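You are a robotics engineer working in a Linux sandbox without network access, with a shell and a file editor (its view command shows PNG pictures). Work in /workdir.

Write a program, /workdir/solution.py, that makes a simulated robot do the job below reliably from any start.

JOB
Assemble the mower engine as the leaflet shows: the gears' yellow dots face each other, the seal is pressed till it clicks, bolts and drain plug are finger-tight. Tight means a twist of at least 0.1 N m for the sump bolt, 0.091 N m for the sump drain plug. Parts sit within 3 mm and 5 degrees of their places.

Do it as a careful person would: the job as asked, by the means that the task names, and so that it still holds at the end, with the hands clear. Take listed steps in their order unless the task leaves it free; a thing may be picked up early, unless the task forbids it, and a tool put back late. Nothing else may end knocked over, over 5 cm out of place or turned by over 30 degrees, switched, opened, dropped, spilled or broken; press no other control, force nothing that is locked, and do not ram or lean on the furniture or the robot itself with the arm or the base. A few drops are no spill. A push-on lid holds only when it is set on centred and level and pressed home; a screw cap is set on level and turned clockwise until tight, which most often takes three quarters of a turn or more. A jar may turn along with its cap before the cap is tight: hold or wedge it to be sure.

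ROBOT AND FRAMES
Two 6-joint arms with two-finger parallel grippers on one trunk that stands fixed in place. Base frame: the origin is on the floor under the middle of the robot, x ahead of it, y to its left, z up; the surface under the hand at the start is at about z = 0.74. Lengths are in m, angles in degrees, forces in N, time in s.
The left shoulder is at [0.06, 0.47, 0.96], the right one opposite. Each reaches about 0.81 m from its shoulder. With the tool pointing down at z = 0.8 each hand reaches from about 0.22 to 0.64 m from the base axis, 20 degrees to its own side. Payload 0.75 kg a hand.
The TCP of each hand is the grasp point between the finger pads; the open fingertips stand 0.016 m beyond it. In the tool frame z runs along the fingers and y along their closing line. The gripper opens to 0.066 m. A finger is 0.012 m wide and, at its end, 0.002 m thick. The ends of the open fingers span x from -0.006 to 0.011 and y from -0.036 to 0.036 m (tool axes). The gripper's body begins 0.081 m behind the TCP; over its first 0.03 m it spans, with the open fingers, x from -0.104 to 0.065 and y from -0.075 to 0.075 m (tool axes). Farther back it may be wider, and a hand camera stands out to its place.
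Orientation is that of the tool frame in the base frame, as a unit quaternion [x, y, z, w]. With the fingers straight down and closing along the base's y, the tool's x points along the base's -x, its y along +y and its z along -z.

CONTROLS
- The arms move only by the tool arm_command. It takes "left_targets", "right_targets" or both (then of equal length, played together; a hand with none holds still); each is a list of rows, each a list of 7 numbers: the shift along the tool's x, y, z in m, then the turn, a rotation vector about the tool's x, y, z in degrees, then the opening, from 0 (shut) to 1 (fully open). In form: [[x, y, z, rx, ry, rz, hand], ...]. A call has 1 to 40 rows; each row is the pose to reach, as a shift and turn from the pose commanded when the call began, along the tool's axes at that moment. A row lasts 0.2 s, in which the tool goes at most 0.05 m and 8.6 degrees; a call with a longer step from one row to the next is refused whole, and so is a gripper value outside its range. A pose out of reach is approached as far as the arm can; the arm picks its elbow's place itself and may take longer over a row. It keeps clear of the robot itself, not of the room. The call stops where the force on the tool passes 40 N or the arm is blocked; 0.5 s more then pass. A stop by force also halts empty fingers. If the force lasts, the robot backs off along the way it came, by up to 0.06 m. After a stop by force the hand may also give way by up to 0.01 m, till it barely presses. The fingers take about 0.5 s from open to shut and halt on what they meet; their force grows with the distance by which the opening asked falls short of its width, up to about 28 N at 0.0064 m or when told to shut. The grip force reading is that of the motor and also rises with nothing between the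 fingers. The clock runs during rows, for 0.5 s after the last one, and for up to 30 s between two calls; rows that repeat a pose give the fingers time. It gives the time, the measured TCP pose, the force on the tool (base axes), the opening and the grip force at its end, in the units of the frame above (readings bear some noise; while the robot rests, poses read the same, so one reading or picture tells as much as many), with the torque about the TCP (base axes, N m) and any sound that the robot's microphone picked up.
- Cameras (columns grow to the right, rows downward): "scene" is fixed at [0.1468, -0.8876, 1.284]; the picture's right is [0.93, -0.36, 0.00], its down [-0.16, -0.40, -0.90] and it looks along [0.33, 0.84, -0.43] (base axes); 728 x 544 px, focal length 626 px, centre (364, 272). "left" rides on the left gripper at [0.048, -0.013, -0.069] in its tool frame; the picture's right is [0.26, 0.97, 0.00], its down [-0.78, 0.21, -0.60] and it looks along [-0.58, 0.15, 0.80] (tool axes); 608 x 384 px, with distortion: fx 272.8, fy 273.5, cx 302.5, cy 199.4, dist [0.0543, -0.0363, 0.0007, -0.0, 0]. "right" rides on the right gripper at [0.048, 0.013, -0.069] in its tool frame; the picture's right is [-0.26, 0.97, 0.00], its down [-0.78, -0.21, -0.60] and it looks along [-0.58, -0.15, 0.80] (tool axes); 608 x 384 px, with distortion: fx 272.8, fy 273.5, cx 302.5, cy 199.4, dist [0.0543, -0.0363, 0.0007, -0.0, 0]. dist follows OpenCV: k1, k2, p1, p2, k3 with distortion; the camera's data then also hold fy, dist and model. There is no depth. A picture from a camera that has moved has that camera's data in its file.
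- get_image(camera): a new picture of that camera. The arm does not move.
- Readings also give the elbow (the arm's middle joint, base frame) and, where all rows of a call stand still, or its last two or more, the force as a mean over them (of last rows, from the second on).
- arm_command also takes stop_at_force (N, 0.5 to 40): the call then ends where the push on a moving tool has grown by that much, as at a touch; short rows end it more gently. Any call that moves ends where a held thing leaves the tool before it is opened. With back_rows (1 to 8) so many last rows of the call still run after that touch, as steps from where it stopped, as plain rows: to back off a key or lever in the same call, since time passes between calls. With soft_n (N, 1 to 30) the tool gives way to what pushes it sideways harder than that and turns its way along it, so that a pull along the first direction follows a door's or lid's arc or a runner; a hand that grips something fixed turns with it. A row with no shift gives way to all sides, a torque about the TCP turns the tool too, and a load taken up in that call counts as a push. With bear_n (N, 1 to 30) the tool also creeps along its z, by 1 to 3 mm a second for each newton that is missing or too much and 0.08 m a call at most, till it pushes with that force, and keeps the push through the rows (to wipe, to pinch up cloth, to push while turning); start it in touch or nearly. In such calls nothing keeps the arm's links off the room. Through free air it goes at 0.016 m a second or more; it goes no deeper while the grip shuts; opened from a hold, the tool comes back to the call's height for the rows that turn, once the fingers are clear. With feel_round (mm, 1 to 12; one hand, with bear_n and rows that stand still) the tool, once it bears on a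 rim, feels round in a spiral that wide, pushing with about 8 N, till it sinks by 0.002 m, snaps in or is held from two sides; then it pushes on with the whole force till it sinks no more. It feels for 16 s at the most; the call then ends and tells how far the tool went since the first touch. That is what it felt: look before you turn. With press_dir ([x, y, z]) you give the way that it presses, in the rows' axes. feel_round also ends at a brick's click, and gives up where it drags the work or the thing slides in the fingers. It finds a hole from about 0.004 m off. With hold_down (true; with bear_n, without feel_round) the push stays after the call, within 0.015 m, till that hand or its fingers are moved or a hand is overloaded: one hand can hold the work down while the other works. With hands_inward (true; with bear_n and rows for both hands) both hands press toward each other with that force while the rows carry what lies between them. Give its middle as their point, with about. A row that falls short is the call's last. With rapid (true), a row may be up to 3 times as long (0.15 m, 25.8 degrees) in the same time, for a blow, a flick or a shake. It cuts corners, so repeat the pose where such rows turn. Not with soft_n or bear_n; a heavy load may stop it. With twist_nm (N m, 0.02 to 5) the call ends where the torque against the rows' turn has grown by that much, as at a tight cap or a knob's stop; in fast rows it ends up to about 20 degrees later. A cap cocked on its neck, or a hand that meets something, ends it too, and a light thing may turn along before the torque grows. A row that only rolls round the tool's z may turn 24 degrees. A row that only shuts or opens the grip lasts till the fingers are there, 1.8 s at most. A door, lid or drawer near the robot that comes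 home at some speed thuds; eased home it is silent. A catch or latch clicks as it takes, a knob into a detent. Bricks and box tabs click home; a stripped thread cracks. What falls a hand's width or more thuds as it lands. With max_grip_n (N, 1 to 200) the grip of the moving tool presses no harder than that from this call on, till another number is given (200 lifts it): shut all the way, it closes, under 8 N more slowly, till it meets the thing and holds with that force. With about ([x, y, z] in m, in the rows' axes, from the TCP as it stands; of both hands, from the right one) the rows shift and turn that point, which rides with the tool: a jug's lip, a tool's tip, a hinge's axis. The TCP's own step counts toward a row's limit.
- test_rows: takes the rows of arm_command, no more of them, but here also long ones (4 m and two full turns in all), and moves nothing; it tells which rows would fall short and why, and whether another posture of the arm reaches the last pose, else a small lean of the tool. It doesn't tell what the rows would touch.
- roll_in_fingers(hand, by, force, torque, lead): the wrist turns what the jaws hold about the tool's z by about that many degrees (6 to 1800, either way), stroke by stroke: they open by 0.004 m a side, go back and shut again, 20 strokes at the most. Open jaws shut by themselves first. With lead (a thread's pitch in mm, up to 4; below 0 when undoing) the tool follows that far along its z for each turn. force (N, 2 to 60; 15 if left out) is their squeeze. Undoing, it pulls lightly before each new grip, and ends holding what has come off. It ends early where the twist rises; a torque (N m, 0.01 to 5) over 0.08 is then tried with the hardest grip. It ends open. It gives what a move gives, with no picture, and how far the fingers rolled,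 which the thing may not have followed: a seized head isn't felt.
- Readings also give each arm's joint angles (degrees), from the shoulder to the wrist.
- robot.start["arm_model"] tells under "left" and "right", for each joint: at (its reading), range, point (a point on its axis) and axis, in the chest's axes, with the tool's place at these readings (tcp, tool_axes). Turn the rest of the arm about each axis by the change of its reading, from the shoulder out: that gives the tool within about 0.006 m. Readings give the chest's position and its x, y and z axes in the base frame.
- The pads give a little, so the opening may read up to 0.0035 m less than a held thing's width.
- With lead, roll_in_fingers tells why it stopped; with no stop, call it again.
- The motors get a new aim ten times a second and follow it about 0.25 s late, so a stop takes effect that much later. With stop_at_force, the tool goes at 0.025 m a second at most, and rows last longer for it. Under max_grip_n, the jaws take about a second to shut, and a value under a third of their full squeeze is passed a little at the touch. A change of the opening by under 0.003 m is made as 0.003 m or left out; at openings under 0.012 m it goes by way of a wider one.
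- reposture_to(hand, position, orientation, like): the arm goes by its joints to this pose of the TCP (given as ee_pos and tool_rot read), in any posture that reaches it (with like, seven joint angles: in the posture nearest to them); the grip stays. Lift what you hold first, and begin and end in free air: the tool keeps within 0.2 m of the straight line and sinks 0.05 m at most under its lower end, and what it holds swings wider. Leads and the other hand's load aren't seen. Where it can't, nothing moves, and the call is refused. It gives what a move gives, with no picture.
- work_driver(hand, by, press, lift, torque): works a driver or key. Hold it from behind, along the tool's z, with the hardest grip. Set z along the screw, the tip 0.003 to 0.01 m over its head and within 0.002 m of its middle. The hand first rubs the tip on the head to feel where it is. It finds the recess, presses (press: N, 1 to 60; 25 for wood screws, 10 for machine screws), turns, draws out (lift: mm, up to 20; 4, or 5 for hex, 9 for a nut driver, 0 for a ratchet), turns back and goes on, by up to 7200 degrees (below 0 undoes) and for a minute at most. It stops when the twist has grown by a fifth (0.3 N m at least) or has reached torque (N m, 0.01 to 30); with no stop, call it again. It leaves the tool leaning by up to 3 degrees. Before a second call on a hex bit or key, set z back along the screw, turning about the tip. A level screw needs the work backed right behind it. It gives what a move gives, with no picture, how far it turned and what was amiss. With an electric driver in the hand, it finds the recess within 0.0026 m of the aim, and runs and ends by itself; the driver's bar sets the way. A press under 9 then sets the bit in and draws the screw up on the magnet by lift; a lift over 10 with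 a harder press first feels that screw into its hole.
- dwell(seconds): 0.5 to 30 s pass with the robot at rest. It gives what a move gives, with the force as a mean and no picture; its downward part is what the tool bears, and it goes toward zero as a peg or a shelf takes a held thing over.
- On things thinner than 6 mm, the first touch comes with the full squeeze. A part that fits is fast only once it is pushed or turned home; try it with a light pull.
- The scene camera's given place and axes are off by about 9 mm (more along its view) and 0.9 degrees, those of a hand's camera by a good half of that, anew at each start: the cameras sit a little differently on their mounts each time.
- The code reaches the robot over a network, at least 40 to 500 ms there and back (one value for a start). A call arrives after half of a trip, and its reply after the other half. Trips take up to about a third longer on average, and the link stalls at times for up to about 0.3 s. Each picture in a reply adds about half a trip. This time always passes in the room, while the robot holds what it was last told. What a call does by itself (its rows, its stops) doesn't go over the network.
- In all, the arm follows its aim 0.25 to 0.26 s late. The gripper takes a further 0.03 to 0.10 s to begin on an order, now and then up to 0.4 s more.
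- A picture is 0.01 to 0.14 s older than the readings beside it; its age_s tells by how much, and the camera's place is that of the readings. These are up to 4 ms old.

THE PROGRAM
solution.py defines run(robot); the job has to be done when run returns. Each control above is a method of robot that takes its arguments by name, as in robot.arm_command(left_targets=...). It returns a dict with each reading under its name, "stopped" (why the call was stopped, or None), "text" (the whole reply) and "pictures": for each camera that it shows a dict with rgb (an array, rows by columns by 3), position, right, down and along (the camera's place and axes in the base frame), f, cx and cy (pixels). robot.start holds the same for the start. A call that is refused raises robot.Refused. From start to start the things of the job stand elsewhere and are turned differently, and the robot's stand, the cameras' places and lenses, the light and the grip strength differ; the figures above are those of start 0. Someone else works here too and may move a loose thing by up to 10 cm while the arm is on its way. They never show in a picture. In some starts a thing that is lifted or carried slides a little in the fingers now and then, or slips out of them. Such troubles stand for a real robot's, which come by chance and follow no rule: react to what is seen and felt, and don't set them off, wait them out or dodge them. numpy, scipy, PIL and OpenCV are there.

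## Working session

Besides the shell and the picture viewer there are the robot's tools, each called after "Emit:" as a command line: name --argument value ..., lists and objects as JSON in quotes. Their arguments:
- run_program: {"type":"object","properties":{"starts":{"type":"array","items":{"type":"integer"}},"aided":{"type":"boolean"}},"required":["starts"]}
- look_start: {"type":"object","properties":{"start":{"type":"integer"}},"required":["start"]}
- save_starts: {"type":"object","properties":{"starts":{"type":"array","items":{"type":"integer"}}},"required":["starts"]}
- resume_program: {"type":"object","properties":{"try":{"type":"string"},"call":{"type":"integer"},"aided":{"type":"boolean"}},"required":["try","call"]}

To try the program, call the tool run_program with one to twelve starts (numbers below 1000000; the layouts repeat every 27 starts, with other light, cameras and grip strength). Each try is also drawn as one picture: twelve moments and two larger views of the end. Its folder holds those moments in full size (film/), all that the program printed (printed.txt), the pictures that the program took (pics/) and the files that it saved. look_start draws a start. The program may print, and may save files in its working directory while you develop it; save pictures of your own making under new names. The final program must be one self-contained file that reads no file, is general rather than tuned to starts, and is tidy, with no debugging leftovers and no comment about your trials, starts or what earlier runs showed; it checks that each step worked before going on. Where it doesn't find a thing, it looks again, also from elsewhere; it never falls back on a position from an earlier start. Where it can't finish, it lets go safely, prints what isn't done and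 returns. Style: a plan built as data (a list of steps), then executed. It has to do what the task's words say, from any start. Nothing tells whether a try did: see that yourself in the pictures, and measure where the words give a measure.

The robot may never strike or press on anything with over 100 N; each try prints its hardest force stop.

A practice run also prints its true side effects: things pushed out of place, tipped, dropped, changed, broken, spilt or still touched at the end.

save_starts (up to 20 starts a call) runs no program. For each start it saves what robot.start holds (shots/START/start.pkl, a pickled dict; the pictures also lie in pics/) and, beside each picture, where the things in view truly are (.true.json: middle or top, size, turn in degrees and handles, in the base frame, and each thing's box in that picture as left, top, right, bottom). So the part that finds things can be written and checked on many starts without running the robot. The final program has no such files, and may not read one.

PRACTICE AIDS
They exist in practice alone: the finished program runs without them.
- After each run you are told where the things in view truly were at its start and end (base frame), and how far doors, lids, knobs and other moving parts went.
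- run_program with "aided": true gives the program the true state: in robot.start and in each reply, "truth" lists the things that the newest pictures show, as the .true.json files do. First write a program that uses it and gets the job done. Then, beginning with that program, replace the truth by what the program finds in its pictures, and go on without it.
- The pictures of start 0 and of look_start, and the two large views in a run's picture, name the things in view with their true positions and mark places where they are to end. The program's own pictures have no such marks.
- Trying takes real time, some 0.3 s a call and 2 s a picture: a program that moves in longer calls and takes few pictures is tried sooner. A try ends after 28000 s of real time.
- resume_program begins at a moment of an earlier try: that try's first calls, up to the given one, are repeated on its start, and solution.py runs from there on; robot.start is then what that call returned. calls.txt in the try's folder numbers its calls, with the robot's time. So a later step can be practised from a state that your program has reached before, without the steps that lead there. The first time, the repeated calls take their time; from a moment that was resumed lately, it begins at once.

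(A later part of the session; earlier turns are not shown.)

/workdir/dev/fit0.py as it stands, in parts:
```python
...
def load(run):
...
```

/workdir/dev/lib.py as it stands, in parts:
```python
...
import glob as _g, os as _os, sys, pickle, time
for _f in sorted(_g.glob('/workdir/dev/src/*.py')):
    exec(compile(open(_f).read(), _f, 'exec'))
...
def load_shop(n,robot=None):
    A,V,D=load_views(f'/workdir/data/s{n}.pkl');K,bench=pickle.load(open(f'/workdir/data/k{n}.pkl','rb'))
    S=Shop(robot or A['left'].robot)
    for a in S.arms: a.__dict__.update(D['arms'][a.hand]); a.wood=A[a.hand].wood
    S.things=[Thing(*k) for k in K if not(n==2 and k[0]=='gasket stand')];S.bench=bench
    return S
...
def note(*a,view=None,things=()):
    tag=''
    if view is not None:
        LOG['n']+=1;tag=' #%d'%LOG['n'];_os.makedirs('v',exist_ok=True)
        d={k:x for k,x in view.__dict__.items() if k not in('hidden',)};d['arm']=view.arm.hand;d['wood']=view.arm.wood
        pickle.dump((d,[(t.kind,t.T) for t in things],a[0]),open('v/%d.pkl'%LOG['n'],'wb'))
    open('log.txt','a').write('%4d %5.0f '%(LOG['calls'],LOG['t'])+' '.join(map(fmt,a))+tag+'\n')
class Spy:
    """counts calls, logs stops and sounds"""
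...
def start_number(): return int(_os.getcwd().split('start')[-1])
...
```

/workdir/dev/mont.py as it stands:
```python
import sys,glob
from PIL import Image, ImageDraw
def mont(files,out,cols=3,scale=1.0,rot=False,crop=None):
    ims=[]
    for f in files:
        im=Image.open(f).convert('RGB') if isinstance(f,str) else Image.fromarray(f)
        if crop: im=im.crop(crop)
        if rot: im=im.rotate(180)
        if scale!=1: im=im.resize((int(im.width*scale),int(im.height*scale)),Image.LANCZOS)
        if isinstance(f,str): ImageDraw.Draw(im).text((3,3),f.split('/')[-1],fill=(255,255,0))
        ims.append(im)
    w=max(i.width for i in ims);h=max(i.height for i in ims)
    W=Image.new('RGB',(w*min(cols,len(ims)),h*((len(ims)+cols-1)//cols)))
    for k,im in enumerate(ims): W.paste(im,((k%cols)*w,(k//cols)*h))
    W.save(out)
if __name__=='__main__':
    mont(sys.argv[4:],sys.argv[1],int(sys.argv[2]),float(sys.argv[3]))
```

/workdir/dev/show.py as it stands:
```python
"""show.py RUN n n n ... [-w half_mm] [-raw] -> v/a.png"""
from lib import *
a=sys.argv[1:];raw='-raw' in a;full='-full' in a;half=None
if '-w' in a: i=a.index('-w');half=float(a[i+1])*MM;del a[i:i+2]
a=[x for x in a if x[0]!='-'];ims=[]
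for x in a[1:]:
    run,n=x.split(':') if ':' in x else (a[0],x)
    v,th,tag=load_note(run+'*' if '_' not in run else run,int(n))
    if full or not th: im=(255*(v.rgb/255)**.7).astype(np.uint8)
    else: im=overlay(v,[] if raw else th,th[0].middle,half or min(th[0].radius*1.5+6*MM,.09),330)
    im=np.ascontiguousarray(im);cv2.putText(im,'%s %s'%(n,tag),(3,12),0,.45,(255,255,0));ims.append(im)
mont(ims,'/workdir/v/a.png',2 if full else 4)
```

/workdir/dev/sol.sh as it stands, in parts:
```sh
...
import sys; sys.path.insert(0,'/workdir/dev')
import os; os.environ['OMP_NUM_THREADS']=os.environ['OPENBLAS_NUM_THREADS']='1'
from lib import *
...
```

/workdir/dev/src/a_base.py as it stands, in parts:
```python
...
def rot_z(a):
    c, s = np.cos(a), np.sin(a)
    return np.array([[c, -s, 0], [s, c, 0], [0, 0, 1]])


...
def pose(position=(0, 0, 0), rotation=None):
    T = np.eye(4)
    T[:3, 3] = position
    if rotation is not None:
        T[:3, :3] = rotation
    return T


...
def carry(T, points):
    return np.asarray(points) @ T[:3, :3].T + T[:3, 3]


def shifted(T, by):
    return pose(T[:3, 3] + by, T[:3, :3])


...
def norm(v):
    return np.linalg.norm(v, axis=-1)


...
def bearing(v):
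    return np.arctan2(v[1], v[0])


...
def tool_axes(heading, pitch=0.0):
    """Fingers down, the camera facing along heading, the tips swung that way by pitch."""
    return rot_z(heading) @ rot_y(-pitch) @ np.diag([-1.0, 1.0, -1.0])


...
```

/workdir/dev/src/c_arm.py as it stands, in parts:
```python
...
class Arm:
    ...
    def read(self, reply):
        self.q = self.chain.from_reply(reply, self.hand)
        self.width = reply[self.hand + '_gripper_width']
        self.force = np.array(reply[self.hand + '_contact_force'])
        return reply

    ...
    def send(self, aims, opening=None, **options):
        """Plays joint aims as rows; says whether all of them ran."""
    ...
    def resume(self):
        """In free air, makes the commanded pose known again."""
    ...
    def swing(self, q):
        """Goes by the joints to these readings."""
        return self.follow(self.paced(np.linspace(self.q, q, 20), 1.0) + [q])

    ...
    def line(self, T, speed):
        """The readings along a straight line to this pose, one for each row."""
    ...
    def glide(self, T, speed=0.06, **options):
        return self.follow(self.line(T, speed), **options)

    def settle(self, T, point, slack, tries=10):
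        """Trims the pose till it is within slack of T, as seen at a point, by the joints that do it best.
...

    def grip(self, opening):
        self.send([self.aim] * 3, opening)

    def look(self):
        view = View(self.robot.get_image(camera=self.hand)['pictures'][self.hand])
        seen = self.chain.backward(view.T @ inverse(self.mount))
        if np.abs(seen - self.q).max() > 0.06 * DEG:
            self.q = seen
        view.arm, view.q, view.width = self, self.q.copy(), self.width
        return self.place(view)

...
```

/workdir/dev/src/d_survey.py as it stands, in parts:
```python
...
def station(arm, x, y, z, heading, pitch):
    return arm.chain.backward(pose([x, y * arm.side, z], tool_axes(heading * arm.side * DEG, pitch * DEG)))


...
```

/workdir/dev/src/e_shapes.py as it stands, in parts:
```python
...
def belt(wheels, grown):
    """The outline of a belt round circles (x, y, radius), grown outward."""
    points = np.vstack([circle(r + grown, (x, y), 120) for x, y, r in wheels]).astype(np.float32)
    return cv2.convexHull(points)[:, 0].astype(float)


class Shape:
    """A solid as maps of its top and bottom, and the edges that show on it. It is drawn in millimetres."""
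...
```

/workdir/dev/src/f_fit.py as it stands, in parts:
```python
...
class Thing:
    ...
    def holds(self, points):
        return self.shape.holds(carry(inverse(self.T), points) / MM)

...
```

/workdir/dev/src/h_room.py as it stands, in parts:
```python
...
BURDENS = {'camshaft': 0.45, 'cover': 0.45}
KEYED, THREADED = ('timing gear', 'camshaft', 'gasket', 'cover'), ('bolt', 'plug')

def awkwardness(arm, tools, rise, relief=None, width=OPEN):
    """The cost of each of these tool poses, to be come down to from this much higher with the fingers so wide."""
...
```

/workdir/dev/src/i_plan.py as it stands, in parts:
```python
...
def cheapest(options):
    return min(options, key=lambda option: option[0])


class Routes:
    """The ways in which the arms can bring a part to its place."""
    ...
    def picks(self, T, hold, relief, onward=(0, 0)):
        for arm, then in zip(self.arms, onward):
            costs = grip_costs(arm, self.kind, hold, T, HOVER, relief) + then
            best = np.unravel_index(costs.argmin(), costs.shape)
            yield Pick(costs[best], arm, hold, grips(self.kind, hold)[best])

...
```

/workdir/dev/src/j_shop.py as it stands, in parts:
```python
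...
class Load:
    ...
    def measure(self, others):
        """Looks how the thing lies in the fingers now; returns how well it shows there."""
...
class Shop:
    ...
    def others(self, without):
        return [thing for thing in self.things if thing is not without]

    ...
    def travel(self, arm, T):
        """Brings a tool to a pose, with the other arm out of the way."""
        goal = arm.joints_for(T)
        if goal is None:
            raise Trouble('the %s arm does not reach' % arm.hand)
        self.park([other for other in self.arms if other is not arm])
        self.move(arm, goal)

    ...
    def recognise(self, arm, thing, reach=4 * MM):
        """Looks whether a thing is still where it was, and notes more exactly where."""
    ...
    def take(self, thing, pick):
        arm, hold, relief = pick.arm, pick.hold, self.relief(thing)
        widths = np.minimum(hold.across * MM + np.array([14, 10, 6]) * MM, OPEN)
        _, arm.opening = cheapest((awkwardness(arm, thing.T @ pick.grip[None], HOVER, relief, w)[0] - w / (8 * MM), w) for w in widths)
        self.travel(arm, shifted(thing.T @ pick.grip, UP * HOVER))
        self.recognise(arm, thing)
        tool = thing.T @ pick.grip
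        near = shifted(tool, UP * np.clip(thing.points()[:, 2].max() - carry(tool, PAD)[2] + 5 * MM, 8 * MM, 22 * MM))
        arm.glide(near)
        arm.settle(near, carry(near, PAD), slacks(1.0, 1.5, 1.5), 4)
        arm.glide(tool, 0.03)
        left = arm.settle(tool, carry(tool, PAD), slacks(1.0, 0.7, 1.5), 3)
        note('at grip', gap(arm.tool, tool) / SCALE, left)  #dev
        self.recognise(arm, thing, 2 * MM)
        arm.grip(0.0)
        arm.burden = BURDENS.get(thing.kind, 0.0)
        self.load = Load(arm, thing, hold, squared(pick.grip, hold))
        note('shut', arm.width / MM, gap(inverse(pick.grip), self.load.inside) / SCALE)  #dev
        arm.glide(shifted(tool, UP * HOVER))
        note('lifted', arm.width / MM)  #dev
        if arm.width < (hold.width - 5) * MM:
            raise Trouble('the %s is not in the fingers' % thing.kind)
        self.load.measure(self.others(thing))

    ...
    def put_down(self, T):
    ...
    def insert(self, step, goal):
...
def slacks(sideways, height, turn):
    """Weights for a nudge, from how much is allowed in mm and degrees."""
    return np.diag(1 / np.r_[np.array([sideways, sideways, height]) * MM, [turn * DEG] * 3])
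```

View /workdir/v/a.png

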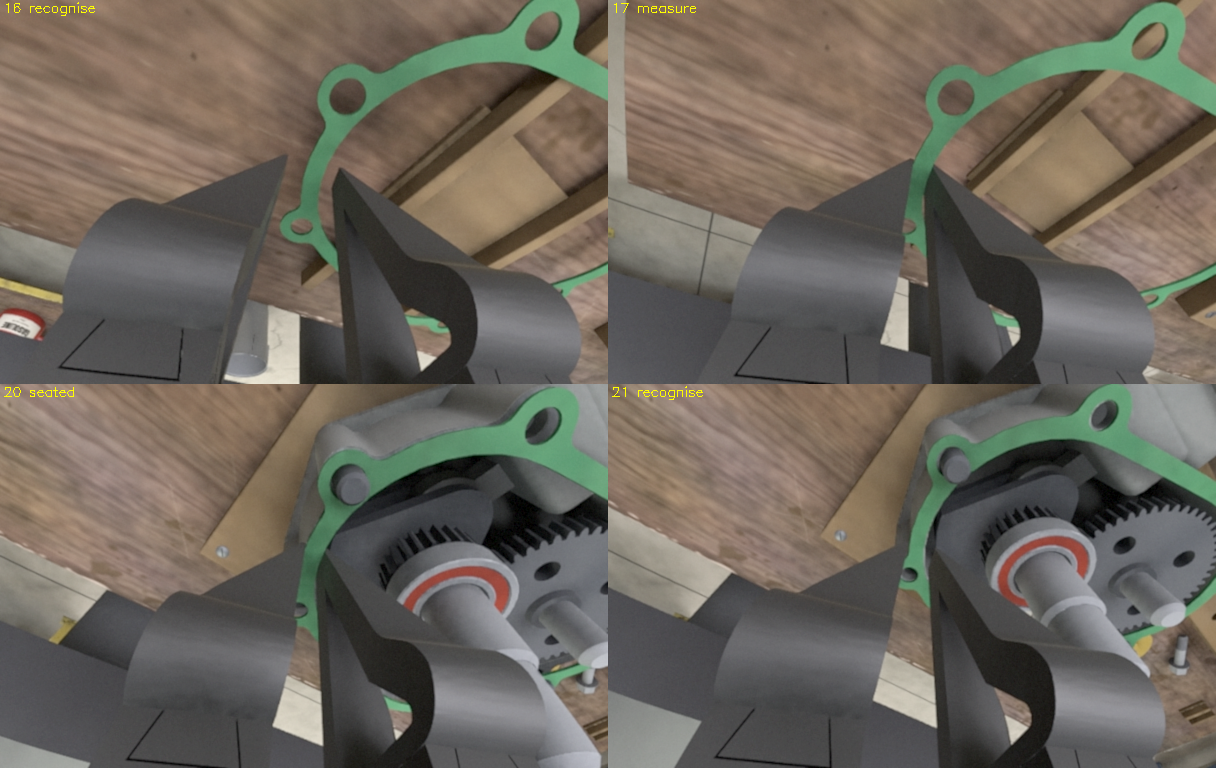

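```bash
cd /workdir/dev; python - <<'E'
p='src/c_arm.py';s=open(p).read()
s=s.replace('''    def grip(self, opening):
        self.send([self.aim] * 3, opening)''','''    def grip(self, opening, squeeze=200):
        self.send([self.aim] * 3, opening, max_grip_n=squeeze)''')
open(p,'w').write(s)
p='src/j_shop.py';s=open(p).read()
s=s.replace("arm.grip(0.0)","arm.grip(0.0, SQUEEZES.get(thing.kind, 200))").replace("note('shut', arm.width / MM,","note('shut', arm.width / MM, arm.reply[arm.hand + '_finger_force'],")
open(p,'w').write(s)
p='src/h_room.py';s=open(p).read()
s=s.replace("KEYED, THREADED =","SQUEEZES = {'gasket': 4}\nKEYED, THREADED =")
open(p,'w').write(s)
E
cat > /workdir/solution.py <<'E'
import sys; sys.path.insert(0,'/workdir/dev')
import os; os.environ['OMP_NUM_THREADS']=os.environ['OPENBLAS_NUM_THREADS']='1'
from lib import *
def run(robot):
    n=start_number();S=load_shop(n,Spy(robot))
    for a in S.arms: a.resume(); a.swing(station(a,*PARK))
    SQUEEZES['gasket']={4:3,0:6,3:12,7:200}[n]
    th=[t for t in S.things if t.kind=='gasket'][0];R=Routes(S,PLAN[8],th);pick=cheapest(R.picks(th.T,R.hold,R.relief));a=pick.arm
    T=th.T.copy();S.take(th,pick);S.travel(a,shifted(a.tool,np.array([0,-.1,.1])));S.load.measure(S.others(th));S.put_down(T)
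E
```

```text
(no output)
```

Emit:
run_program --starts '[4,0,3,7]' --aided true

```text
start 4: the program ran to its end; ended at 31 s after 22 calls; force stops 0; side effects: en gasket broken; picture: runs/028_start4/film.png
truly, at the start (base frame, m): timing gear middle [0.26, -0.108, 0.747], turned 165.0 degrees; camshaft middle [0.522, -0.57, 0.778], turned 16.0 degrees; governor gear middle [0.314, -0.467, 0.749], turned 124.0 degrees; governor sleeve middle [0.291, -0.554, 0.749], turned 112.0 degrees; thrust washer middle [0.389, -0.548, 0.741], turned 93.0 degrees; ball bearing middle [0.345, -0.343, 0.746], turned -87.0 degrees; dowel pin middle [0.264, -0.176, 0.75], turned 145.0 degrees; dowel pin middle [0.262, -0.252, 0.75], turned 12.0 degrees; sump gasket middle [0.339, 0.195, 0.755], turned -99.0 degrees; sump cover middle [0.558, 0.199, 0.76], turned -98.0 degrees; drive pulley middle [0.38, -0.256, 0.751], turned 173.0 degrees; oil seal middle [0.302, -0.233, 0.744], turned 6.0 degrees; sump drain plug middle [0.54, -0.153, 0.75], turned -6.0 degrees; sump bolt middle [0.46, 0.04, 0.746], turned 87.0 degrees; sump bolt middle [0.415, -0.332, 0.746], turned 117.0 degrees; sump bolt middle [0.594, -0.446, 0.747], turned -59.0 degrees
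truly, at the end (base frame, m): timing gear middle [0.26, -0.108, 0.747], turned 165.0 degrees; camshaft middle [0.522, -0.57, 0.778], turned 16.0 degrees; governor gear middle [0.314, -0.467, 0.749], turned 124.0 degrees; governor sleeve middle [0.291, -0.554, 0.749], turned 112.0 degrees; thrust washer middle [0.389, -0.548, 0.741], turned 93.0 degrees; ball bearing middle [0.345, -0.343, 0.746], turned -87.0 degrees; dowel pin middle [0.264, -0.176, 0.75], turned 145.0 degrees; dowel pin middle [0.262, -0.252, 0.75], turned 12.0 degrees; sump gasket middle [0.339, 0.196, 0.755], turned -99.0 degrees; sump cover middle [0.558, 0.199, 0.76], turned -98.0 degrees; drive pulley middle [0.38, -0.256, 0.751], turned 173.0 degrees; oil seal middle [0.302, -0.233, 0.744], turned 6.0 degrees; sump bolt middle [0.46, 0.04, 0.746], turned 87.0 degrees; sump bolt middle [0.415, -0.332, 0.746], turned 117.0 degrees; sump bolt middle [0.594, -0.446, 0.747], turned -59.0 degrees; sump bolt middle [0.532, -0.231, 0.747], turned 174.0 degrees

start 0: the program ran to its end; ended at 35 s after 24 calls; force stops 0; side effects: en gasket broken; picture: runs/028_start0/film.png
truly, at the start (base frame, m): timing gear middle [0.321, -0.13, 0.747], turned 56.0 degrees; camshaft middle [0.602, -0.079, 0.778], turned 105.0 degrees; governor gear middle [0.34, -0.286, 0.749], turned 101.0 degrees; governor sleeve middle [0.498, -0.42, 0.749], turned 20.0 degrees; thrust washer middle [0.413, -0.202, 0.741], turned 61.0 degrees; ball bearing middle [0.447, -0.086, 0.746], turned 23.0 degrees; dowel pin middle [0.307, -0.367, 0.75], turned 51.0 degrees; dowel pin middle [0.368, -0.218, 0.75], turned 77.0 degrees; sump gasket middle [0.4, 0.309, 0.755], turned -119.0 degrees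; sump cover middle [0.642, 0.371, 0.76], turned 68.0 degrees; drive pulley middle [0.741, -0.351, 0.751], turned -69.0 degrees; oil seal middle [0.436, -0.171, 0.744], turned 70.0 degrees; sump drain plug middle [0.39, -0.393, 0.75], turned 127.0 degrees; sump bolt middle [0.679, -0.244, 0.746], turned -24.0 degrees; sump bolt middle [0.322, -0.012, 0.746], turned -134.0 degrees; sump bolt middle [0.65, -0.324, 0.747], turned 106.0 degrees
truly, at the end (base frame, m): timing gear middle [0.321, -0.13, 0.747], turned 56.0 degrees; camshaft middle [0.602, -0.079, 0.778], turned 105.0 degrees; governor gear middle [0.34, -0.286, 0.749], turned 101.0 degrees; governor sleeve middle [0.498, -0.42, 0.749], turned 20.0 degrees; thrust washer middle [0.413, -0.202, 0.741], turned 61.0 degrees; ball bearing middle [0.447, -0.086, 0.746], turned 23.0 degrees; dowel pin middle [0.307, -0.367, 0.75], turned 51.0 degrees; dowel pin middle [0.368, -0.218, 0.75], turned 77.0 degrees; sump gasket middle [0.399, 0.31, 0.755], turned -119.0 degrees; sump cover middle [0.642, 0.371, 0.76], turned 68.0 degrees; drive pulley middle [0.741, -0.351, 0.751], turned -69.0 degrees; oil seal middle [0.436, -0.171, 0.744], turned 70.0 degrees; sump drain plug middle [0.39, -0.393, 0.75], turned 127.0 degrees; sump bolt middle [0.679, -0.244, 0.746], turned -24.0 degrees; sump bolt middle [0.322, -0.012, 0.746], turned -134.0 degrees; sump bolt middle [0.65, -0.324, 0.747], turned 106.0 degrees

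start 3: the program ran to its end; ended at 38 s after 25 calls; force stops 0; side effects: en gasket broken; picture: runs/028_start3/film.png
truly, at the start (base frame, m): timing gear middle [0.431, -0.2, 0.747], turned -153.0 degrees; camshaft middle [0.643, -0.378, 0.778], turned 62.0 degrees; governor gear middle [0.609, -0.122, 0.749], turned 91.0 degrees; governor sleeve middle [0.516, -0.434, 0.749], turned 118.0 degrees; thrust washer middle [0.43, -0.125, 0.741], turned -10.0 degrees; ball bearing middle [0.534, 0.173, 0.746], turned -38.0 degrees; dowel pin middle [0.559, -0.444, 0.75], turned 126.0 degrees; dowel pin middle [0.401, -0.267, 0.75], turned -92.0 degrees; sump gasket middle [0.377, 0.305, 0.755], turned -84.0 degrees; sump cover middle [0.664, 0.33, 0.76], turned -114.0 degrees; drive pulley middle [0.327, -0.439, 0.751], turned 175.0 degrees; oil seal middle [0.317, -0.353, 0.744], turned -114.0 degrees; sump drain plug middle [0.337, -0.234, 0.75], turned 18.0 degrees; sump bolt middle [0.427, -0.329, 0.746], turned -43.0 degrees; sump bolt middle [0.452, 0.155, 0.746], turned -86.0 degrees; sump bolt middle [0.357, -0.162, 0.747], turned -169.0 degrees
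truly, at the end (base frame, m): timing gear middle [0.431, -0.2, 0.747], turned -153.0 degrees; camshaft middle [0.643, -0.378, 0.778], turned 62.0 degrees; governor gear middle [0.609, -0.122, 0.749], turned 91.0 degrees; governor sleeve middle [0.516, -0.434, 0.749], turned 118.0 degrees; thrust washer middle [0.43, -0.125, 0.741], turned -10.0 degrees; dowel pin middle [0.559, -0.444, 0.75], turned 126.0 degrees; dowel pin middle [0.401, -0.267, 0.75], turned -92.0 degrees; sump gasket middle [0.376, 0.306, 0.755], turned -84.0 degrees; sump cover middle [0.664, 0.33, 0.76], turned -114.0 degrees; drive pulley middle [0.327, -0.439, 0.751], turned 175.0 degrees; oil seal middle [0.317, -0.353, 0.744], turned -114.0 degrees; sump drain plug middle [0.337, -0.234, 0.75], turned 18.0 degrees; sump bolt middle [0.427, -0.329, 0.746], turned -43.0 degrees; sump bolt middle [0.357, -0.162, 0.747], turned -169.0 degrees; gasket rest middle [0.378, 0.3, 0.747], turned -84.0 degrees; washer rest middle [0.435, -0.385, 0.746], turned -90.0 degrees

start 7: the program ran to its end; ended at 38 s after 24 calls; force stops 0; side effects: en gasket broken; picture: runs/028_start7/film.png
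truly, at the start (base frame, m): timing gear middle [0.618, -0.174, 0.747], turned -110.0 degrees; camshaft middle [0.564, -0.33, 0.778], turned 91.0 degrees; governor gear middle [0.322, -0.185, 0.749], turned -92.0 degrees; governor sleeve middle [0.431, -0.394, 0.749], turned -49.0 degrees; thrust washer middle [0.392, -0.131, 0.741], turned 80.0 degrees; ball bearing middle [0.314, 0.038, 0.746], turned -105.0 degrees; dowel pin middle [0.539, -0.408, 0.75], turned 111.0 degrees; dowel pin middle [0.357, -0.267, 0.75], turned -9.0 degrees; sump gasket middle [0.398, 0.311, 0.755], turned -93.0 degrees; sump cover middle [0.618, 0.372, 0.76], turned 98.0 degrees; drive pulley middle [0.318, -0.384, 0.751], turned 15.0 degrees; oil seal middle [0.422, -0.201, 0.744], turned 137.0 degrees; sump drain plug middle [0.309, -0.024, 0.75], turned 34.0 degrees; sump bolt middle [0.618, -0.025, 0.747], turned 128.0 degrees; sump bolt middle [0.645, -0.261, 0.747], turned -136.0 degrees; sump bolt middle [0.561, -0.033, 0.747], turned -131.0 degrees
truly, at the end (base frame, m): timing gear middle [0.618, -0.174, 0.747], turned -110.0 degrees; camshaft middle [0.564, -0.33, 0.778], turned 91.0 degrees; governor gear middle [0.322, -0.185, 0.749], turned -92.0 degrees; governor sleeve middle [0.431, -0.394, 0.749], turned -49.0 degrees; thrust washer middle [0.392, -0.131, 0.741], turned 80.0 degrees; ball bearing middle [0.314, 0.038, 0.746], turned -105.0 degrees; dowel pin middle [0.539, -0.408, 0.75], turned 111.0 degrees; dowel pin middle [0.357, -0.267, 0.75], turned -9.0 degrees; sump gasket middle [0.397, 0.311, 0.755], turned -93.0 degrees; sump cover middle [0.618, 0.372, 0.76], turned 98.0 degrees; drive pulley middle [0.318, -0.384, 0.751], turned 15.0 degrees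; oil seal middle [0.422, -0.201, 0.744], turned 137.0 degrees; sump drain plug middle [0.309, -0.024, 0.75], turned 34.0 degrees; sump bolt middle [0.618, -0.025, 0.747], turned 128.0 degrees; sump bolt middle [0.645, -0.261, 0.747], turned -136.0 degrees; sump bolt middle [0.372, -0.307, 0.747], turned 152.0 degrees
```

```bash
cd /workdir; for d in runs/028*; do echo $d; grep -v move $d/log.txt; done
```

```text
runs/028_start0
   6    14 recognise gasket [0.0 -0.4 -0.3 0.0 -0.0 0.2] 1.00 #1
  11    19 at grip [-0.4 0.1 -0.0 0.0 0.1 0.2] 0.44
  12    19 recognise gasket [-0.2 0.1 -0.0 -0.0 0.0 0.0] 0.89 #2
  13    22 shut 6.70 14.20 [-0.3 -0.0 0.4 0.0 -0.1 -0.4]
  14    23 lifted 6.70
  15    23 measure gasket [0.4 -0.5 0.1 -0.1 0.5 0.3] 0.77 #3
  17    26 measure gasket [-0.1 -0.1 0.0 0.0 0.4 0.1] 0.77 #4
  19    29 measure gasket [-0.0 0.0 0.4 0.3 0.2 0.0] 0.79 #5
  21    31 down [1.0 -0.0 1.4 -0.1 -0.3 -0.0]
  24    34 recognise gasket [0.8 0.8 -0.3 -0.0 0.0 0.1] 0.98 #6
runs/028_start3
   6    14 recognise gasket [-0.5 0.0 0.2 -0.0 -0.0 0.0] 0.97 #1
  12    21 at grip [0.6 -0.4 0.4 0.1 -0.1 0.1] 0.91
  13    21 recognise gasket [-0.2 -0.1 -0.0 0.0 0.0 -0.1] 0.94 #2
  14    24 shut 6.10 18.30 [-0.1 -0.0 -0.2 -0.0 -0.2 0.0]
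  15    25 lifted 6.10
  16    25 measure gasket [0.8 0.3 0.2 -0.0 0.2 -0.3] 0.88 #3
  18    28 measure gasket [0.0 -0.1 -0.1 -0.1 -0.1 0.2] 0.86 #4
  20    31 measure gasket [0.0 0.1 0.1 0.1 0.1 -0.1] 0.87 #5
  22    34 down [1.7 -0.7 -0.4 -0.4 -0.3 0.2]
  25    38 recognise gasket [0.0 0.5 0.3 0.0 -0.0 -0.1] 1.00 #6
runs/028_start4
   6    13 recognise gasket [-0.3 0.5 0.1 0.0 -0.0 0.1] 0.97 #1
   9    16 at grip [0.6 -0.3 -0.5 0.1 0.2 -0.2] 0.96
  10    16 recognise gasket [-0.1 -0.0 -0.0 -0.0 -0.0 -0.1] 0.91 #2
  11    19 shut 6.50 5.60 [-0.7 -0.1 -0.9 0.0 0.0 0.2]
  12    20 lifted 6.50
  13    20 measure gasket [1.7 0.1 -0.1 -0.1 -0.1 -0.7] 0.87 #3
  15    23 measure gasket [0.6 -0.1 -0.1 -0.1 -0.3 0.2] 0.89 #4
  17    26 measure gasket [-0.1 0.1 0.2 0.0 -0.1 0.0] 0.90 #5
  19    28 down [-0.2 -0.9 0.3 -0.1 -0.1 0.4]
  22    31 recognise gasket [-0.4 0.9 0.2 -0.0 0.0 -0.2] 0.96 #6
runs/028_start7
   6    15 recognise gasket [-0.1 0.1 0.2 -0.0 0.0 0.0] 1.01 #1
  11    21 at grip [-0.7 0.2 0.7 0.6 0.2 0.0] 1.33
  12    21 recognise gasket [0.2 0.2 0.1 0.0 -0.0 -0.1] 0.96 #2
  13    23 shut 6.10 29.90 [-0.5 -0.0 -1.4 -0.0 -0.6 0.0]
  14    25 lifted 6.10
  15    25 measure gasket [-0.5 0.3 0.4 -0.0 0.0 -0.7] 0.95 #3
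  17    28 measure gasket [0.2 0.2 0.0 -0.0 -0.2 -0.1] 0.92 #4
  19    31 measure gasket [0.1 0.2 0.2 -0.1 -0.1 -0.0] 0.91 #5
  21    34 down [1.8 -1.3 1.0 -0.2 -0.1 0.1]
  24    38 recognise gasket [0.7 -0.7 0.0 0.0 0.0 0.0] 1.00 #6
```

```bash
cd /workdir
cat > /workdir/solution.py <<'E'
import sys; sys.path.insert(0,'/workdir/dev')
import os; os.environ['OMP_NUM_THREADS']=os.environ['OPENBLAS_NUM_THREADS']='1'
from lib import *
def run(robot):
    n=start_number();S=load_shop(n,Spy(robot))
    for a in S.arms: a.resume(); a.swing(station(a,*PARK))
    where,ask,most,lift={4:('band',6.5,200,1),0:('band',5.7,200,1),3:('boss',0,2,1),7:('boss',0,6,1),5:('band',0,1,1),6:('band',0,200,0)}[n]
    th=[t for t in S.things if t.kind=='gasket'][0];R=Routes(S,PLAN[8],th);pick=cheapest(R.picks(th.T,R.hold,R.relief));a=pick.arm
    grip=pick.grip;a.opening=.018
    if where=='boss':
        opts=[];band=belt(WALL,0)
        for at in BOLTS_AT+DOWELS_AT:
            E=Shape(1).line(band,0).edges;e=E[norm(E[:,:2]-at).argmin()];out=np.array([e[4],-e[3]]);s=np.arange(-20,20,.25)
            ok=th.shape.holds(np.c_[at+s[:,None]*out,np.ones(len(s))]);mid=at+out*(s[ok].min()+s[ok].max())/2;note(at,np.ptp(s[ok]))
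            for w in (1,-1):
                g=pose(np.r_[mid,-1.5]*MM,rot_z(bearing(e[3:5]*w))@tool_axes(0))@pose(-np.array([4,0,15])*MM)
                opts.append((awkwardness(a,(th.T@g)[None],HOVER,R.relief,.03)[0],g))
        _,grip=cheapest(opts);a.opening=.028
    S.travel(a,shifted(th.T@grip,UP*HOVER));S.recognise(a,th);T=th.T@grip;a.glide(T,.03);a.settle(T,carry(T,PAD),slacks(.6,.7,1.5),5)
    a.grip(ask*MM,most);note('shut',a.width/MM,a.reply[a.hand+'_finger_force'],view=a.look(),things=[th])
    if lift:
        a.glide(shifted(T,UP*HOVER));note('lifted',a.width/MM,a.reply[a.hand+'_finger_force'],view=a.look(),things=[th]);a.glide(T,.02)
    a.grip(.028 if where=='boss' else .015);a.glide(shifted(T,UP*HOVER))
E
```

```text
(no output)
```

Emit:
run_program --starts '[4,0,3,7,5,6]' --aided true

```text
start 4: the program ran to its end; ended at 26 s after 17 calls; force stops 0; side effects: en gasket broken; picture: runs/029_start4/film.png
truly, at the start (base frame, m): timing gear middle [0.26, -0.108, 0.747], turned 165.0 degrees; camshaft middle [0.522, -0.57, 0.778], turned 16.0 degrees; governor gear middle [0.314, -0.467, 0.749], turned 124.0 degrees; governor sleeve middle [0.291, -0.554, 0.749], turned 112.0 degrees; thrust washer middle [0.389, -0.548, 0.741], turned 93.0 degrees; ball bearing middle [0.345, -0.343, 0.746], turned -87.0 degrees; dowel pin middle [0.264, -0.176, 0.75], turned 145.0 degrees; dowel pin middle [0.262, -0.252, 0.75], turned 12.0 degrees; sump gasket middle [0.339, 0.195, 0.755], turned -99.0 degrees; sump cover middle [0.558, 0.199, 0.76], turned -98.0 degrees; drive pulley middle [0.38, -0.256, 0.751], turned 173.0 degrees; oil seal middle [0.302, -0.233, 0.744], turned 6.0 degrees; sump drain plug middle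 [0.54, -0.153, 0.75], turned -6.0 degrees; sump bolt middle [0.46, 0.04, 0.746], turned 87.0 degrees; sump bolt middle [0.415, -0.332, 0.746], turned 117.0 degrees; sump bolt middle [0.594, -0.446, 0.747], turned -59.0 degrees
truly, at the end (base frame, m): timing gear middle [0.26, -0.108, 0.747], turned 165.0 degrees; camshaft middle [0.522, -0.57, 0.778], turned 16.0 degrees; governor gear middle [0.314, -0.467, 0.749], turned 124.0 degrees; governor sleeve middle [0.291, -0.554, 0.749], turned 112.0 degrees; thrust washer middle [0.389, -0.548, 0.741], turned 93.0 degrees; ball bearing middle [0.345, -0.343, 0.746], turned -87.0 degrees; dowel pin middle [0.264, -0.176, 0.75], turned 145.0 degrees; dowel pin middle [0.262, -0.252, 0.75], turned 12.0 degrees; sump gasket middle [0.339, 0.193, 0.755], turned -98.0 degrees; sump cover middle [0.558, 0.199, 0.76], turned -98.0 degrees; drive pulley middle [0.38, -0.256, 0.751], turned 173.0 degrees; oil seal middle [0.302, -0.233, 0.744], turned 6.0 degrees; sump bolt middle [0.46, 0.04, 0.746], turned 87.0 degrees; sump bolt middle [0.415, -0.332, 0.746], turned 117.0 degrees; sump bolt middle [0.594, -0.446, 0.747], turned -59.0 degrees; sump bolt middle [0.532, -0.231, 0.747], turned 174.0 degrees

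start 0: the program ran to its end; ended at 29 s after 19 calls; force stops 0; side effects: en gasket broken; picture: runs/029_start0/film.png
truly, at the start (base frame, m): timing gear middle [0.321, -0.13, 0.747], turned 56.0 degrees; camshaft middle [0.602, -0.079, 0.778], turned 105.0 degrees; governor gear middle [0.34, -0.286, 0.749], turned 101.0 degrees; governor sleeve middle [0.498, -0.42, 0.749], turned 20.0 degrees; thrust washer middle [0.413, -0.202, 0.741], turned 61.0 degrees; ball bearing middle [0.447, -0.086, 0.746], turned 23.0 degrees; dowel pin middle [0.307, -0.367, 0.75], turned 51.0 degrees; dowel pin middle [0.368, -0.218, 0.75], turned 77.0 degrees; sump gasket middle [0.4, 0.309, 0.755], turned -119.0 degrees; sump cover middle [0.642, 0.371, 0.76], turned 68.0 degrees; drive pulley middle [0.741, -0.351, 0.751], turned -69.0 degrees; oil seal middle [0.436, -0.171, 0.744], turned 70.0 degrees; sump drain plug middle [0.39, -0.393, 0.75], turned 127.0 degrees; sump bolt middle [0.679, -0.244, 0.746], turned -24.0 degrees; sump bolt middle [0.322, -0.012, 0.746], turned -134.0 degrees; sump bolt middle [0.65, -0.324, 0.747], turned 106.0 degrees
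truly, at the end (base frame, m): timing gear middle [0.321, -0.13, 0.747], turned 56.0 degrees; camshaft middle [0.602, -0.079, 0.778], turned 105.0 degrees; governor gear middle [0.34, -0.286, 0.749], turned 101.0 degrees; governor sleeve middle [0.498, -0.42, 0.749], turned 20.0 degrees; thrust washer middle [0.413, -0.202, 0.741], turned 61.0 degrees; ball bearing middle [0.447, -0.086, 0.746], turned 23.0 degrees; dowel pin middle [0.307, -0.367, 0.75], turned 51.0 degrees; dowel pin middle [0.368, -0.218, 0.75], turned 77.0 degrees; sump gasket middle [0.399, 0.31, 0.755], turned -119.0 degrees; sump cover middle [0.642, 0.371, 0.76], turned 68.0 degrees; drive pulley middle [0.741, -0.351, 0.751], turned -69.0 degrees; oil seal middle [0.436, -0.171, 0.744], turned 70.0 degrees; sump drain plug middle [0.39, -0.393, 0.75], turned 127.0 degrees; sump bolt middle [0.679, -0.244, 0.746], turned -24.0 degrees; sump bolt middle [0.322, -0.012, 0.746], turned -134.0 degrees; sump bolt middle [0.65, -0.324, 0.747], turned 106.0 degrees

start 3: the program ran to its end; ended at 26 s after 15 calls; force stops 0; side effects: en gasket broken; picture: runs/029_start3/film.png
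truly, at the start (base frame, m): timing gear middle [0.431, -0.2, 0.747], turned -153.0 degrees; camshaft middle [0.643, -0.378, 0.778], turned 62.0 degrees; governor gear middle [0.609, -0.122, 0.749], turned 91.0 degrees; governor sleeve middle [0.516, -0.434, 0.749], turned 118.0 degrees; thrust washer middle [0.43, -0.125, 0.741], turned -10.0 degrees; ball bearing middle [0.534, 0.173, 0.746], turned -38.0 degrees; dowel pin middle [0.559, -0.444, 0.75], turned 126.0 degrees; dowel pin middle [0.401, -0.267, 0.75], turned -92.0 degrees; sump gasket middle [0.377, 0.305, 0.755], turned -84.0 degrees; sump cover middle [0.664, 0.33, 0.76], turned -114.0 degrees; drive pulley middle [0.327, -0.439, 0.751], turned 175.0 degrees; oil seal middle [0.317, -0.353, 0.744], turned -114.0 degrees; sump drain plug middle [0.337, -0.234, 0.75], turned 18.0 degrees; sump bolt middle [0.427, -0.329, 0.746], turned -43.0 degrees; sump bolt middle [0.452, 0.155, 0.746], turned -86.0 degrees; sump bolt middle [0.357, -0.162, 0.747], turned -169.0 degrees
truly, at the end (base frame, m): timing gear middle [0.431, -0.2, 0.747], turned -153.0 degrees; camshaft middle [0.643, -0.378, 0.778], turned 62.0 degrees; governor gear middle [0.609, -0.122, 0.749], turned 91.0 degrees; governor sleeve middle [0.516, -0.434, 0.749], turned 118.0 degrees; thrust washer middle [0.43, -0.125, 0.741], turned -10.0 degrees; ball bearing middle [0.534, 0.173, 0.746], turned -38.0 degrees; dowel pin middle [0.559, -0.444, 0.75], turned 126.0 degrees; dowel pin middle [0.401, -0.267, 0.75], turned -92.0 degrees; sump gasket middle [0.377, 0.306, 0.755], turned -84.0 degrees; sump cover middle [0.664, 0.33, 0.76], turned -114.0 degrees; drive pulley middle [0.327, -0.439, 0.751], turned 175.0 degrees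; oil seal middle [0.317, -0.353, 0.744], turned -114.0 degrees; sump drain plug middle [0.337, -0.234, 0.75], turned 18.0 degrees; sump bolt middle [0.427, -0.329, 0.746], turned -43.0 degrees; sump bolt middle [0.357, -0.162, 0.747], turned -169.0 degrees; gasket rest middle [0.378, 0.3, 0.747], turned -84.0 degrees

start 7: the program ran to its end; ended at 30 s after 17 calls; force stops 0; side effects: none; picture: runs/029_start7/film.png
truly, at the start (base frame, m): timing gear middle [0.618, -0.174, 0.747], turned -110.0 degrees; camshaft middle [0.564, -0.33, 0.778], turned 91.0 degrees; governor gear middle [0.322, -0.185, 0.749], turned -92.0 degrees; governor sleeve middle [0.431, -0.394, 0.749], turned -49.0 degrees; thrust washer middle [0.392, -0.131, 0.741], turned 80.0 degrees; ball bearing middle [0.314, 0.038, 0.746], turned -105.0 degrees; dowel pin middle [0.539, -0.408, 0.75], turned 111.0 degrees; dowel pin middle [0.357, -0.267, 0.75], turned -9.0 degrees; sump gasket middle [0.398, 0.311, 0.755], turned -93.0 degrees; sump cover middle [0.618, 0.372, 0.76], turned 98.0 degrees; drive pulley middle [0.318, -0.384, 0.751], turned 15.0 degrees; oil seal middle [0.422, -0.201, 0.744], turned 137.0 degrees; sump drain plug middle [0.309, -0.024, 0.75], turned 34.0 degrees; sump bolt middle [0.618, -0.025, 0.747], turned 128.0 degrees; sump bolt middle [0.645, -0.261, 0.747], turned -136.0 degrees; sump bolt middle [0.561, -0.033, 0.747], turned -131.0 degrees
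truly, at the end (base frame, m): timing gear middle [0.618, -0.174, 0.747], turned -110.0 degrees; camshaft middle [0.564, -0.33, 0.778], turned 91.0 degrees; governor gear middle [0.322, -0.185, 0.749], turned -92.0 degrees; governor sleeve middle [0.431, -0.394, 0.749], turned -49.0 degrees; thrust washer middle [0.392, -0.131, 0.741], turned 80.0 degrees; ball bearing middle [0.314, 0.038, 0.746], turned -105.0 degrees; dowel pin middle [0.539, -0.408, 0.75], turned 111.0 degrees; dowel pin middle [0.357, -0.267, 0.75], turned -9.0 degrees; sump gasket middle [0.397, 0.314, 0.755], turned -93.0 degrees; sump cover middle [0.618, 0.372, 0.76], turned 98.0 degrees; drive pulley middle [0.318, -0.384, 0.751], turned 15.0 degrees; oil seal middle [0.422, -0.201, 0.744], turned 137.0 degrees; sump drain plug middle [0.309, -0.024, 0.75], turned 34.0 degrees; sump bolt middle [0.618, -0.025, 0.747], turned 128.0 degrees; sump bolt middle [0.645, -0.261, 0.747], turned -136.0 degrees; sump bolt middle [0.372, -0.307, 0.747], turned 152.0 degrees

start 5: the program ran to its end; ended at 25 s after 16 calls; force stops 0; side effects: en gasket broken; picture: runs/029_start5/film.png
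truly, at the start (base frame, m): timing gear middle [0.601, -0.142, 0.747], turned 157.0 degrees; camshaft middle [0.554, -0.473, 0.778], turned -76.0 degrees; governor gear middle [0.366, -0.385, 0.749], turned 124.0 degrees; governor sleeve middle [0.312, -0.197, 0.749], turned 48.0 degrees; thrust washer middle [0.361, -0.204, 0.741], turned -53.0 degrees; ball bearing middle [0.326, -0.277, 0.746], turned -65.0 degrees; dowel pin middle [0.531, -0.162, 0.75], turned -13.0 degrees; dowel pin middle [0.451, -0.397, 0.754], turned 94.0 degrees; sump gasket middle [0.414, 0.235, 0.755], turned -125.0 degrees; sump cover middle [0.678, 0.283, 0.76], turned 149.0 degrees; drive pulley middle [0.453, -0.511, 0.751], turned -22.0 degrees; oil seal middle [0.674, -0.373, 0.744], turned 150.0 degrees; sump drain plug middle [0.654, -0.406, 0.75], turned 56.0 degrees; sump bolt middle [0.345, -0.137, 0.746], turned 154.0 degrees; sump bolt middle [0.316, 0.055, 0.747], turned -68.0 degrees; sump bolt middle [0.442, -0.22, 0.747], turned -92.0 degrees
truly, at the end (base frame, m): timing gear middle [0.601, -0.142, 0.747], turned 157.0 degrees; camshaft middle [0.554, -0.473, 0.778], turned -76.0 degrees; governor gear middle [0.366, -0.385, 0.749], turned 124.0 degrees; governor sleeve middle [0.312, -0.197, 0.749], turned 48.0 degrees; thrust washer middle [0.361, -0.204, 0.741], turned -53.0 degrees; ball bearing middle [0.326, -0.277, 0.746], turned -65.0 degrees; dowel pin middle [0.531, -0.162, 0.75], turned -13.0 degrees; dowel pin middle [0.451, -0.397, 0.754], turned 94.0 degrees; sump gasket middle [0.414, 0.234, 0.755], turned -125.0 degrees; sump cover middle [0.678, 0.283, 0.76], turned 149.0 degrees; drive pulley middle [0.453, -0.511, 0.751], turned -22.0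 degrees; oil seal middle [0.674, -0.373, 0.744], turned 150.0 degrees; sump drain plug middle [0.654, -0.406, 0.75], turned 56.0 degrees; sump bolt middle [0.345, -0.137, 0.746], turned 154.0 degrees; sump bolt middle [0.316, 0.055, 0.747], turned -68.0 degrees; sump bolt middle [0.442, -0.22, 0.747], turned -92.0 degrees

start 6: the program crashed; ended at 13 s after 6 calls; force stops 0; side effects: none; picture: runs/029_start6/film.png
truly, at the start (base frame, m): timing gear middle [0.278, -0.077, 0.747], turned 128.0 degrees; camshaft middle [0.482, -0.058, 0.778], turned 109.0 degrees; governor gear middle [0.384, -0.101, 0.749], turned -48.0 degrees; governor sleeve middle [0.339, -0.381, 0.749], turned 82.0 degrees; thrust washer middle [0.352, -0.274, 0.741], turned 156.0 degrees; ball bearing middle [0.264, 0.163, 0.746], turned -12.0 degrees; dowel pin middle [0.531, -0.411, 0.75], turned -6.0 degrees; dowel pin middle [0.573, -0.027, 0.75], turned 175.0 degrees; sump gasket middle [0.377, 0.357, 0.755], turned -62.0 degrees; sump cover middle [0.604, 0.337, 0.76], turned -173.0 degrees; drive pulley middle [0.29, -0.349, 0.751], turned 88.0 degrees; oil seal middle [0.703, -0.325, 0.744], turned 109.0 degrees; sump drain plug middle [0.48, -0.41, 0.75], turned 68.0 degrees; sump bolt middle [0.359, -0.421, 0.746], turned -147.0 degrees; sump bolt middle [0.485, -0.364, 0.746], turned -140.0 degrees; sump bolt middle [0.263, -0.151, 0.747], turned -120.0 degrees
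truly, at the end (base frame, m): timing gear middle [0.278, -0.077, 0.747], turned 128.0 degrees; camshaft middle [0.482, -0.058, 0.778], turned 109.0 degrees; governor gear middle [0.384, -0.101, 0.749], turned -48.0 degrees; governor sleeve middle [0.339, -0.381, 0.749], turned 82.0 degrees; thrust washer middle [0.352, -0.274, 0.741], turned 156.0 degrees; ball bearing middle [0.264, 0.163, 0.746], turned -12.0 degrees; dowel pin middle [0.531, -0.411, 0.75], turned -6.0 degrees; dowel pin middle [0.573, -0.027, 0.75], turned 175.0 degrees; sump gasket middle [0.377, 0.357, 0.755], turned -62.0 degrees; sump cover middle [0.604, 0.337, 0.76], turned -173.0 degrees; drive pulley middle [0.29, -0.349, 0.751], turned 88.0 degrees; oil seal middle [0.703, -0.325, 0.744], turned 109.0 degrees; sump drain plug middle [0.48, -0.41, 0.75], turned 68.0 degrees; sump bolt middle [0.359, -0.421, 0.746], turned -147.0 degrees; sump bolt middle [0.485, -0.364, 0.746], turned -140.0 degrees; sump bolt middle [0.263, -0.151, 0.747], turned -120.0 degrees
Traceback (most recent call last):
  File "solution.py", line 19, in run
    S.travel(a,shifted(th.T@grip,UP*HOVER));S.recognise(a,th);T=th.T@grip;a.glide(T,.03);a.settle(T,carry(T,PAD),slacks(.6,.7,1.5),5)
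                                            ~~~~~~~~~~~^^^^^^
  File "/workdir/dev/src/j_shop.py", line 110, in recognise
    raise Trouble('the %s is not where it was' % thing.kind)
lib.Trouble: the gasket is not where it was
```

```bash
cd /workdir; for d in runs/029*; do echo $d; grep  "shut\|lifted" $d/log.txt; done; grep "(" runs/029_start3/log.txt; cd dev; python show.py 029_start4 3 029_start0:3 029_start3:3 029_start7:3 029_start5:3 -full
```

```text
runs/029_start0
  14    22 shut 6.60 23.30 #2
  16    24 lifted 6.60 22.90 #3
runs/029_start3
  10    18 shut 17.40 3.70 #2
  12    20 lifted 17.40 4.10 #3
runs/029_start4
  12    19 shut 6.00 26.20 #2
  14    20 lifted 6.00 26.40 #3
runs/029_start5
  11    18 shut 6.20 15.90 #2
  13    20 lifted 6.20 15.50 #3
runs/029_start6
runs/029_start7
  12    21 shut 17.40 4.00 #2
  14    23 lifted 17.40 4.40 #3
   4     9 (-46.10 37.45) 19.00
   4     9 (60.80 -92.35) 19.00
   4     9 (52.85 27.50) 19.50
   4     9 (-56.80 -79.15) 19.25
   4     9 (6.80 59.10) 19.25
   4     9 (-4.20 -99.80) 19.25
   4     9 move left (0.01 (0 0 0))
```

```bash
cd /workdir/dev; cat ../runs/029_start6/log.txt; python show.py 029_start3 2 3 029_start7:2 029_start7:3 029_start6:1 -full; grep -A12 "^--- 1[0-3] " ../runs/029_start7/texts.txt | grep -v "^right\|chest" | head -50 | cut -c1-200 | grep -v "rot\|elbow\|joint\|torque"
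```

```text
   4     9 move left (0.01 (0 0 0))
   6    13 recognise gasket [0.0 0.0 0.0 0.0 -0.0 0.0] 0.00 #1
--- 10 arm_command
t: 18.9
left_ee_pos: [0.3925, 0.2272, 0.7675]
left_contact_force: [2.1, -0.8, -0.7]
left_gripper_width: 0.0281
left_finger_force: 0.2
--
--- 11 arm_command
t: 21.1
left_ee_pos: [0.3931, 0.2263, 0.7673]
left_contact_force: [-1.3, 0.6, -0.5]
left_mean force: [0.79, -0.66, -0.23]
left_gripper_width: 0.0174
left_finger_force: 4.0
--
--- 12 get_image

--- 13 arm_command
t: 23.1
left_ee_pos: [0.3926, 0.2274, 0.7981]
left_contact_force: [-0.1, 0.6, -3.7]
left_gripper_width: 0.0174
left_finger_force: 4.4
```

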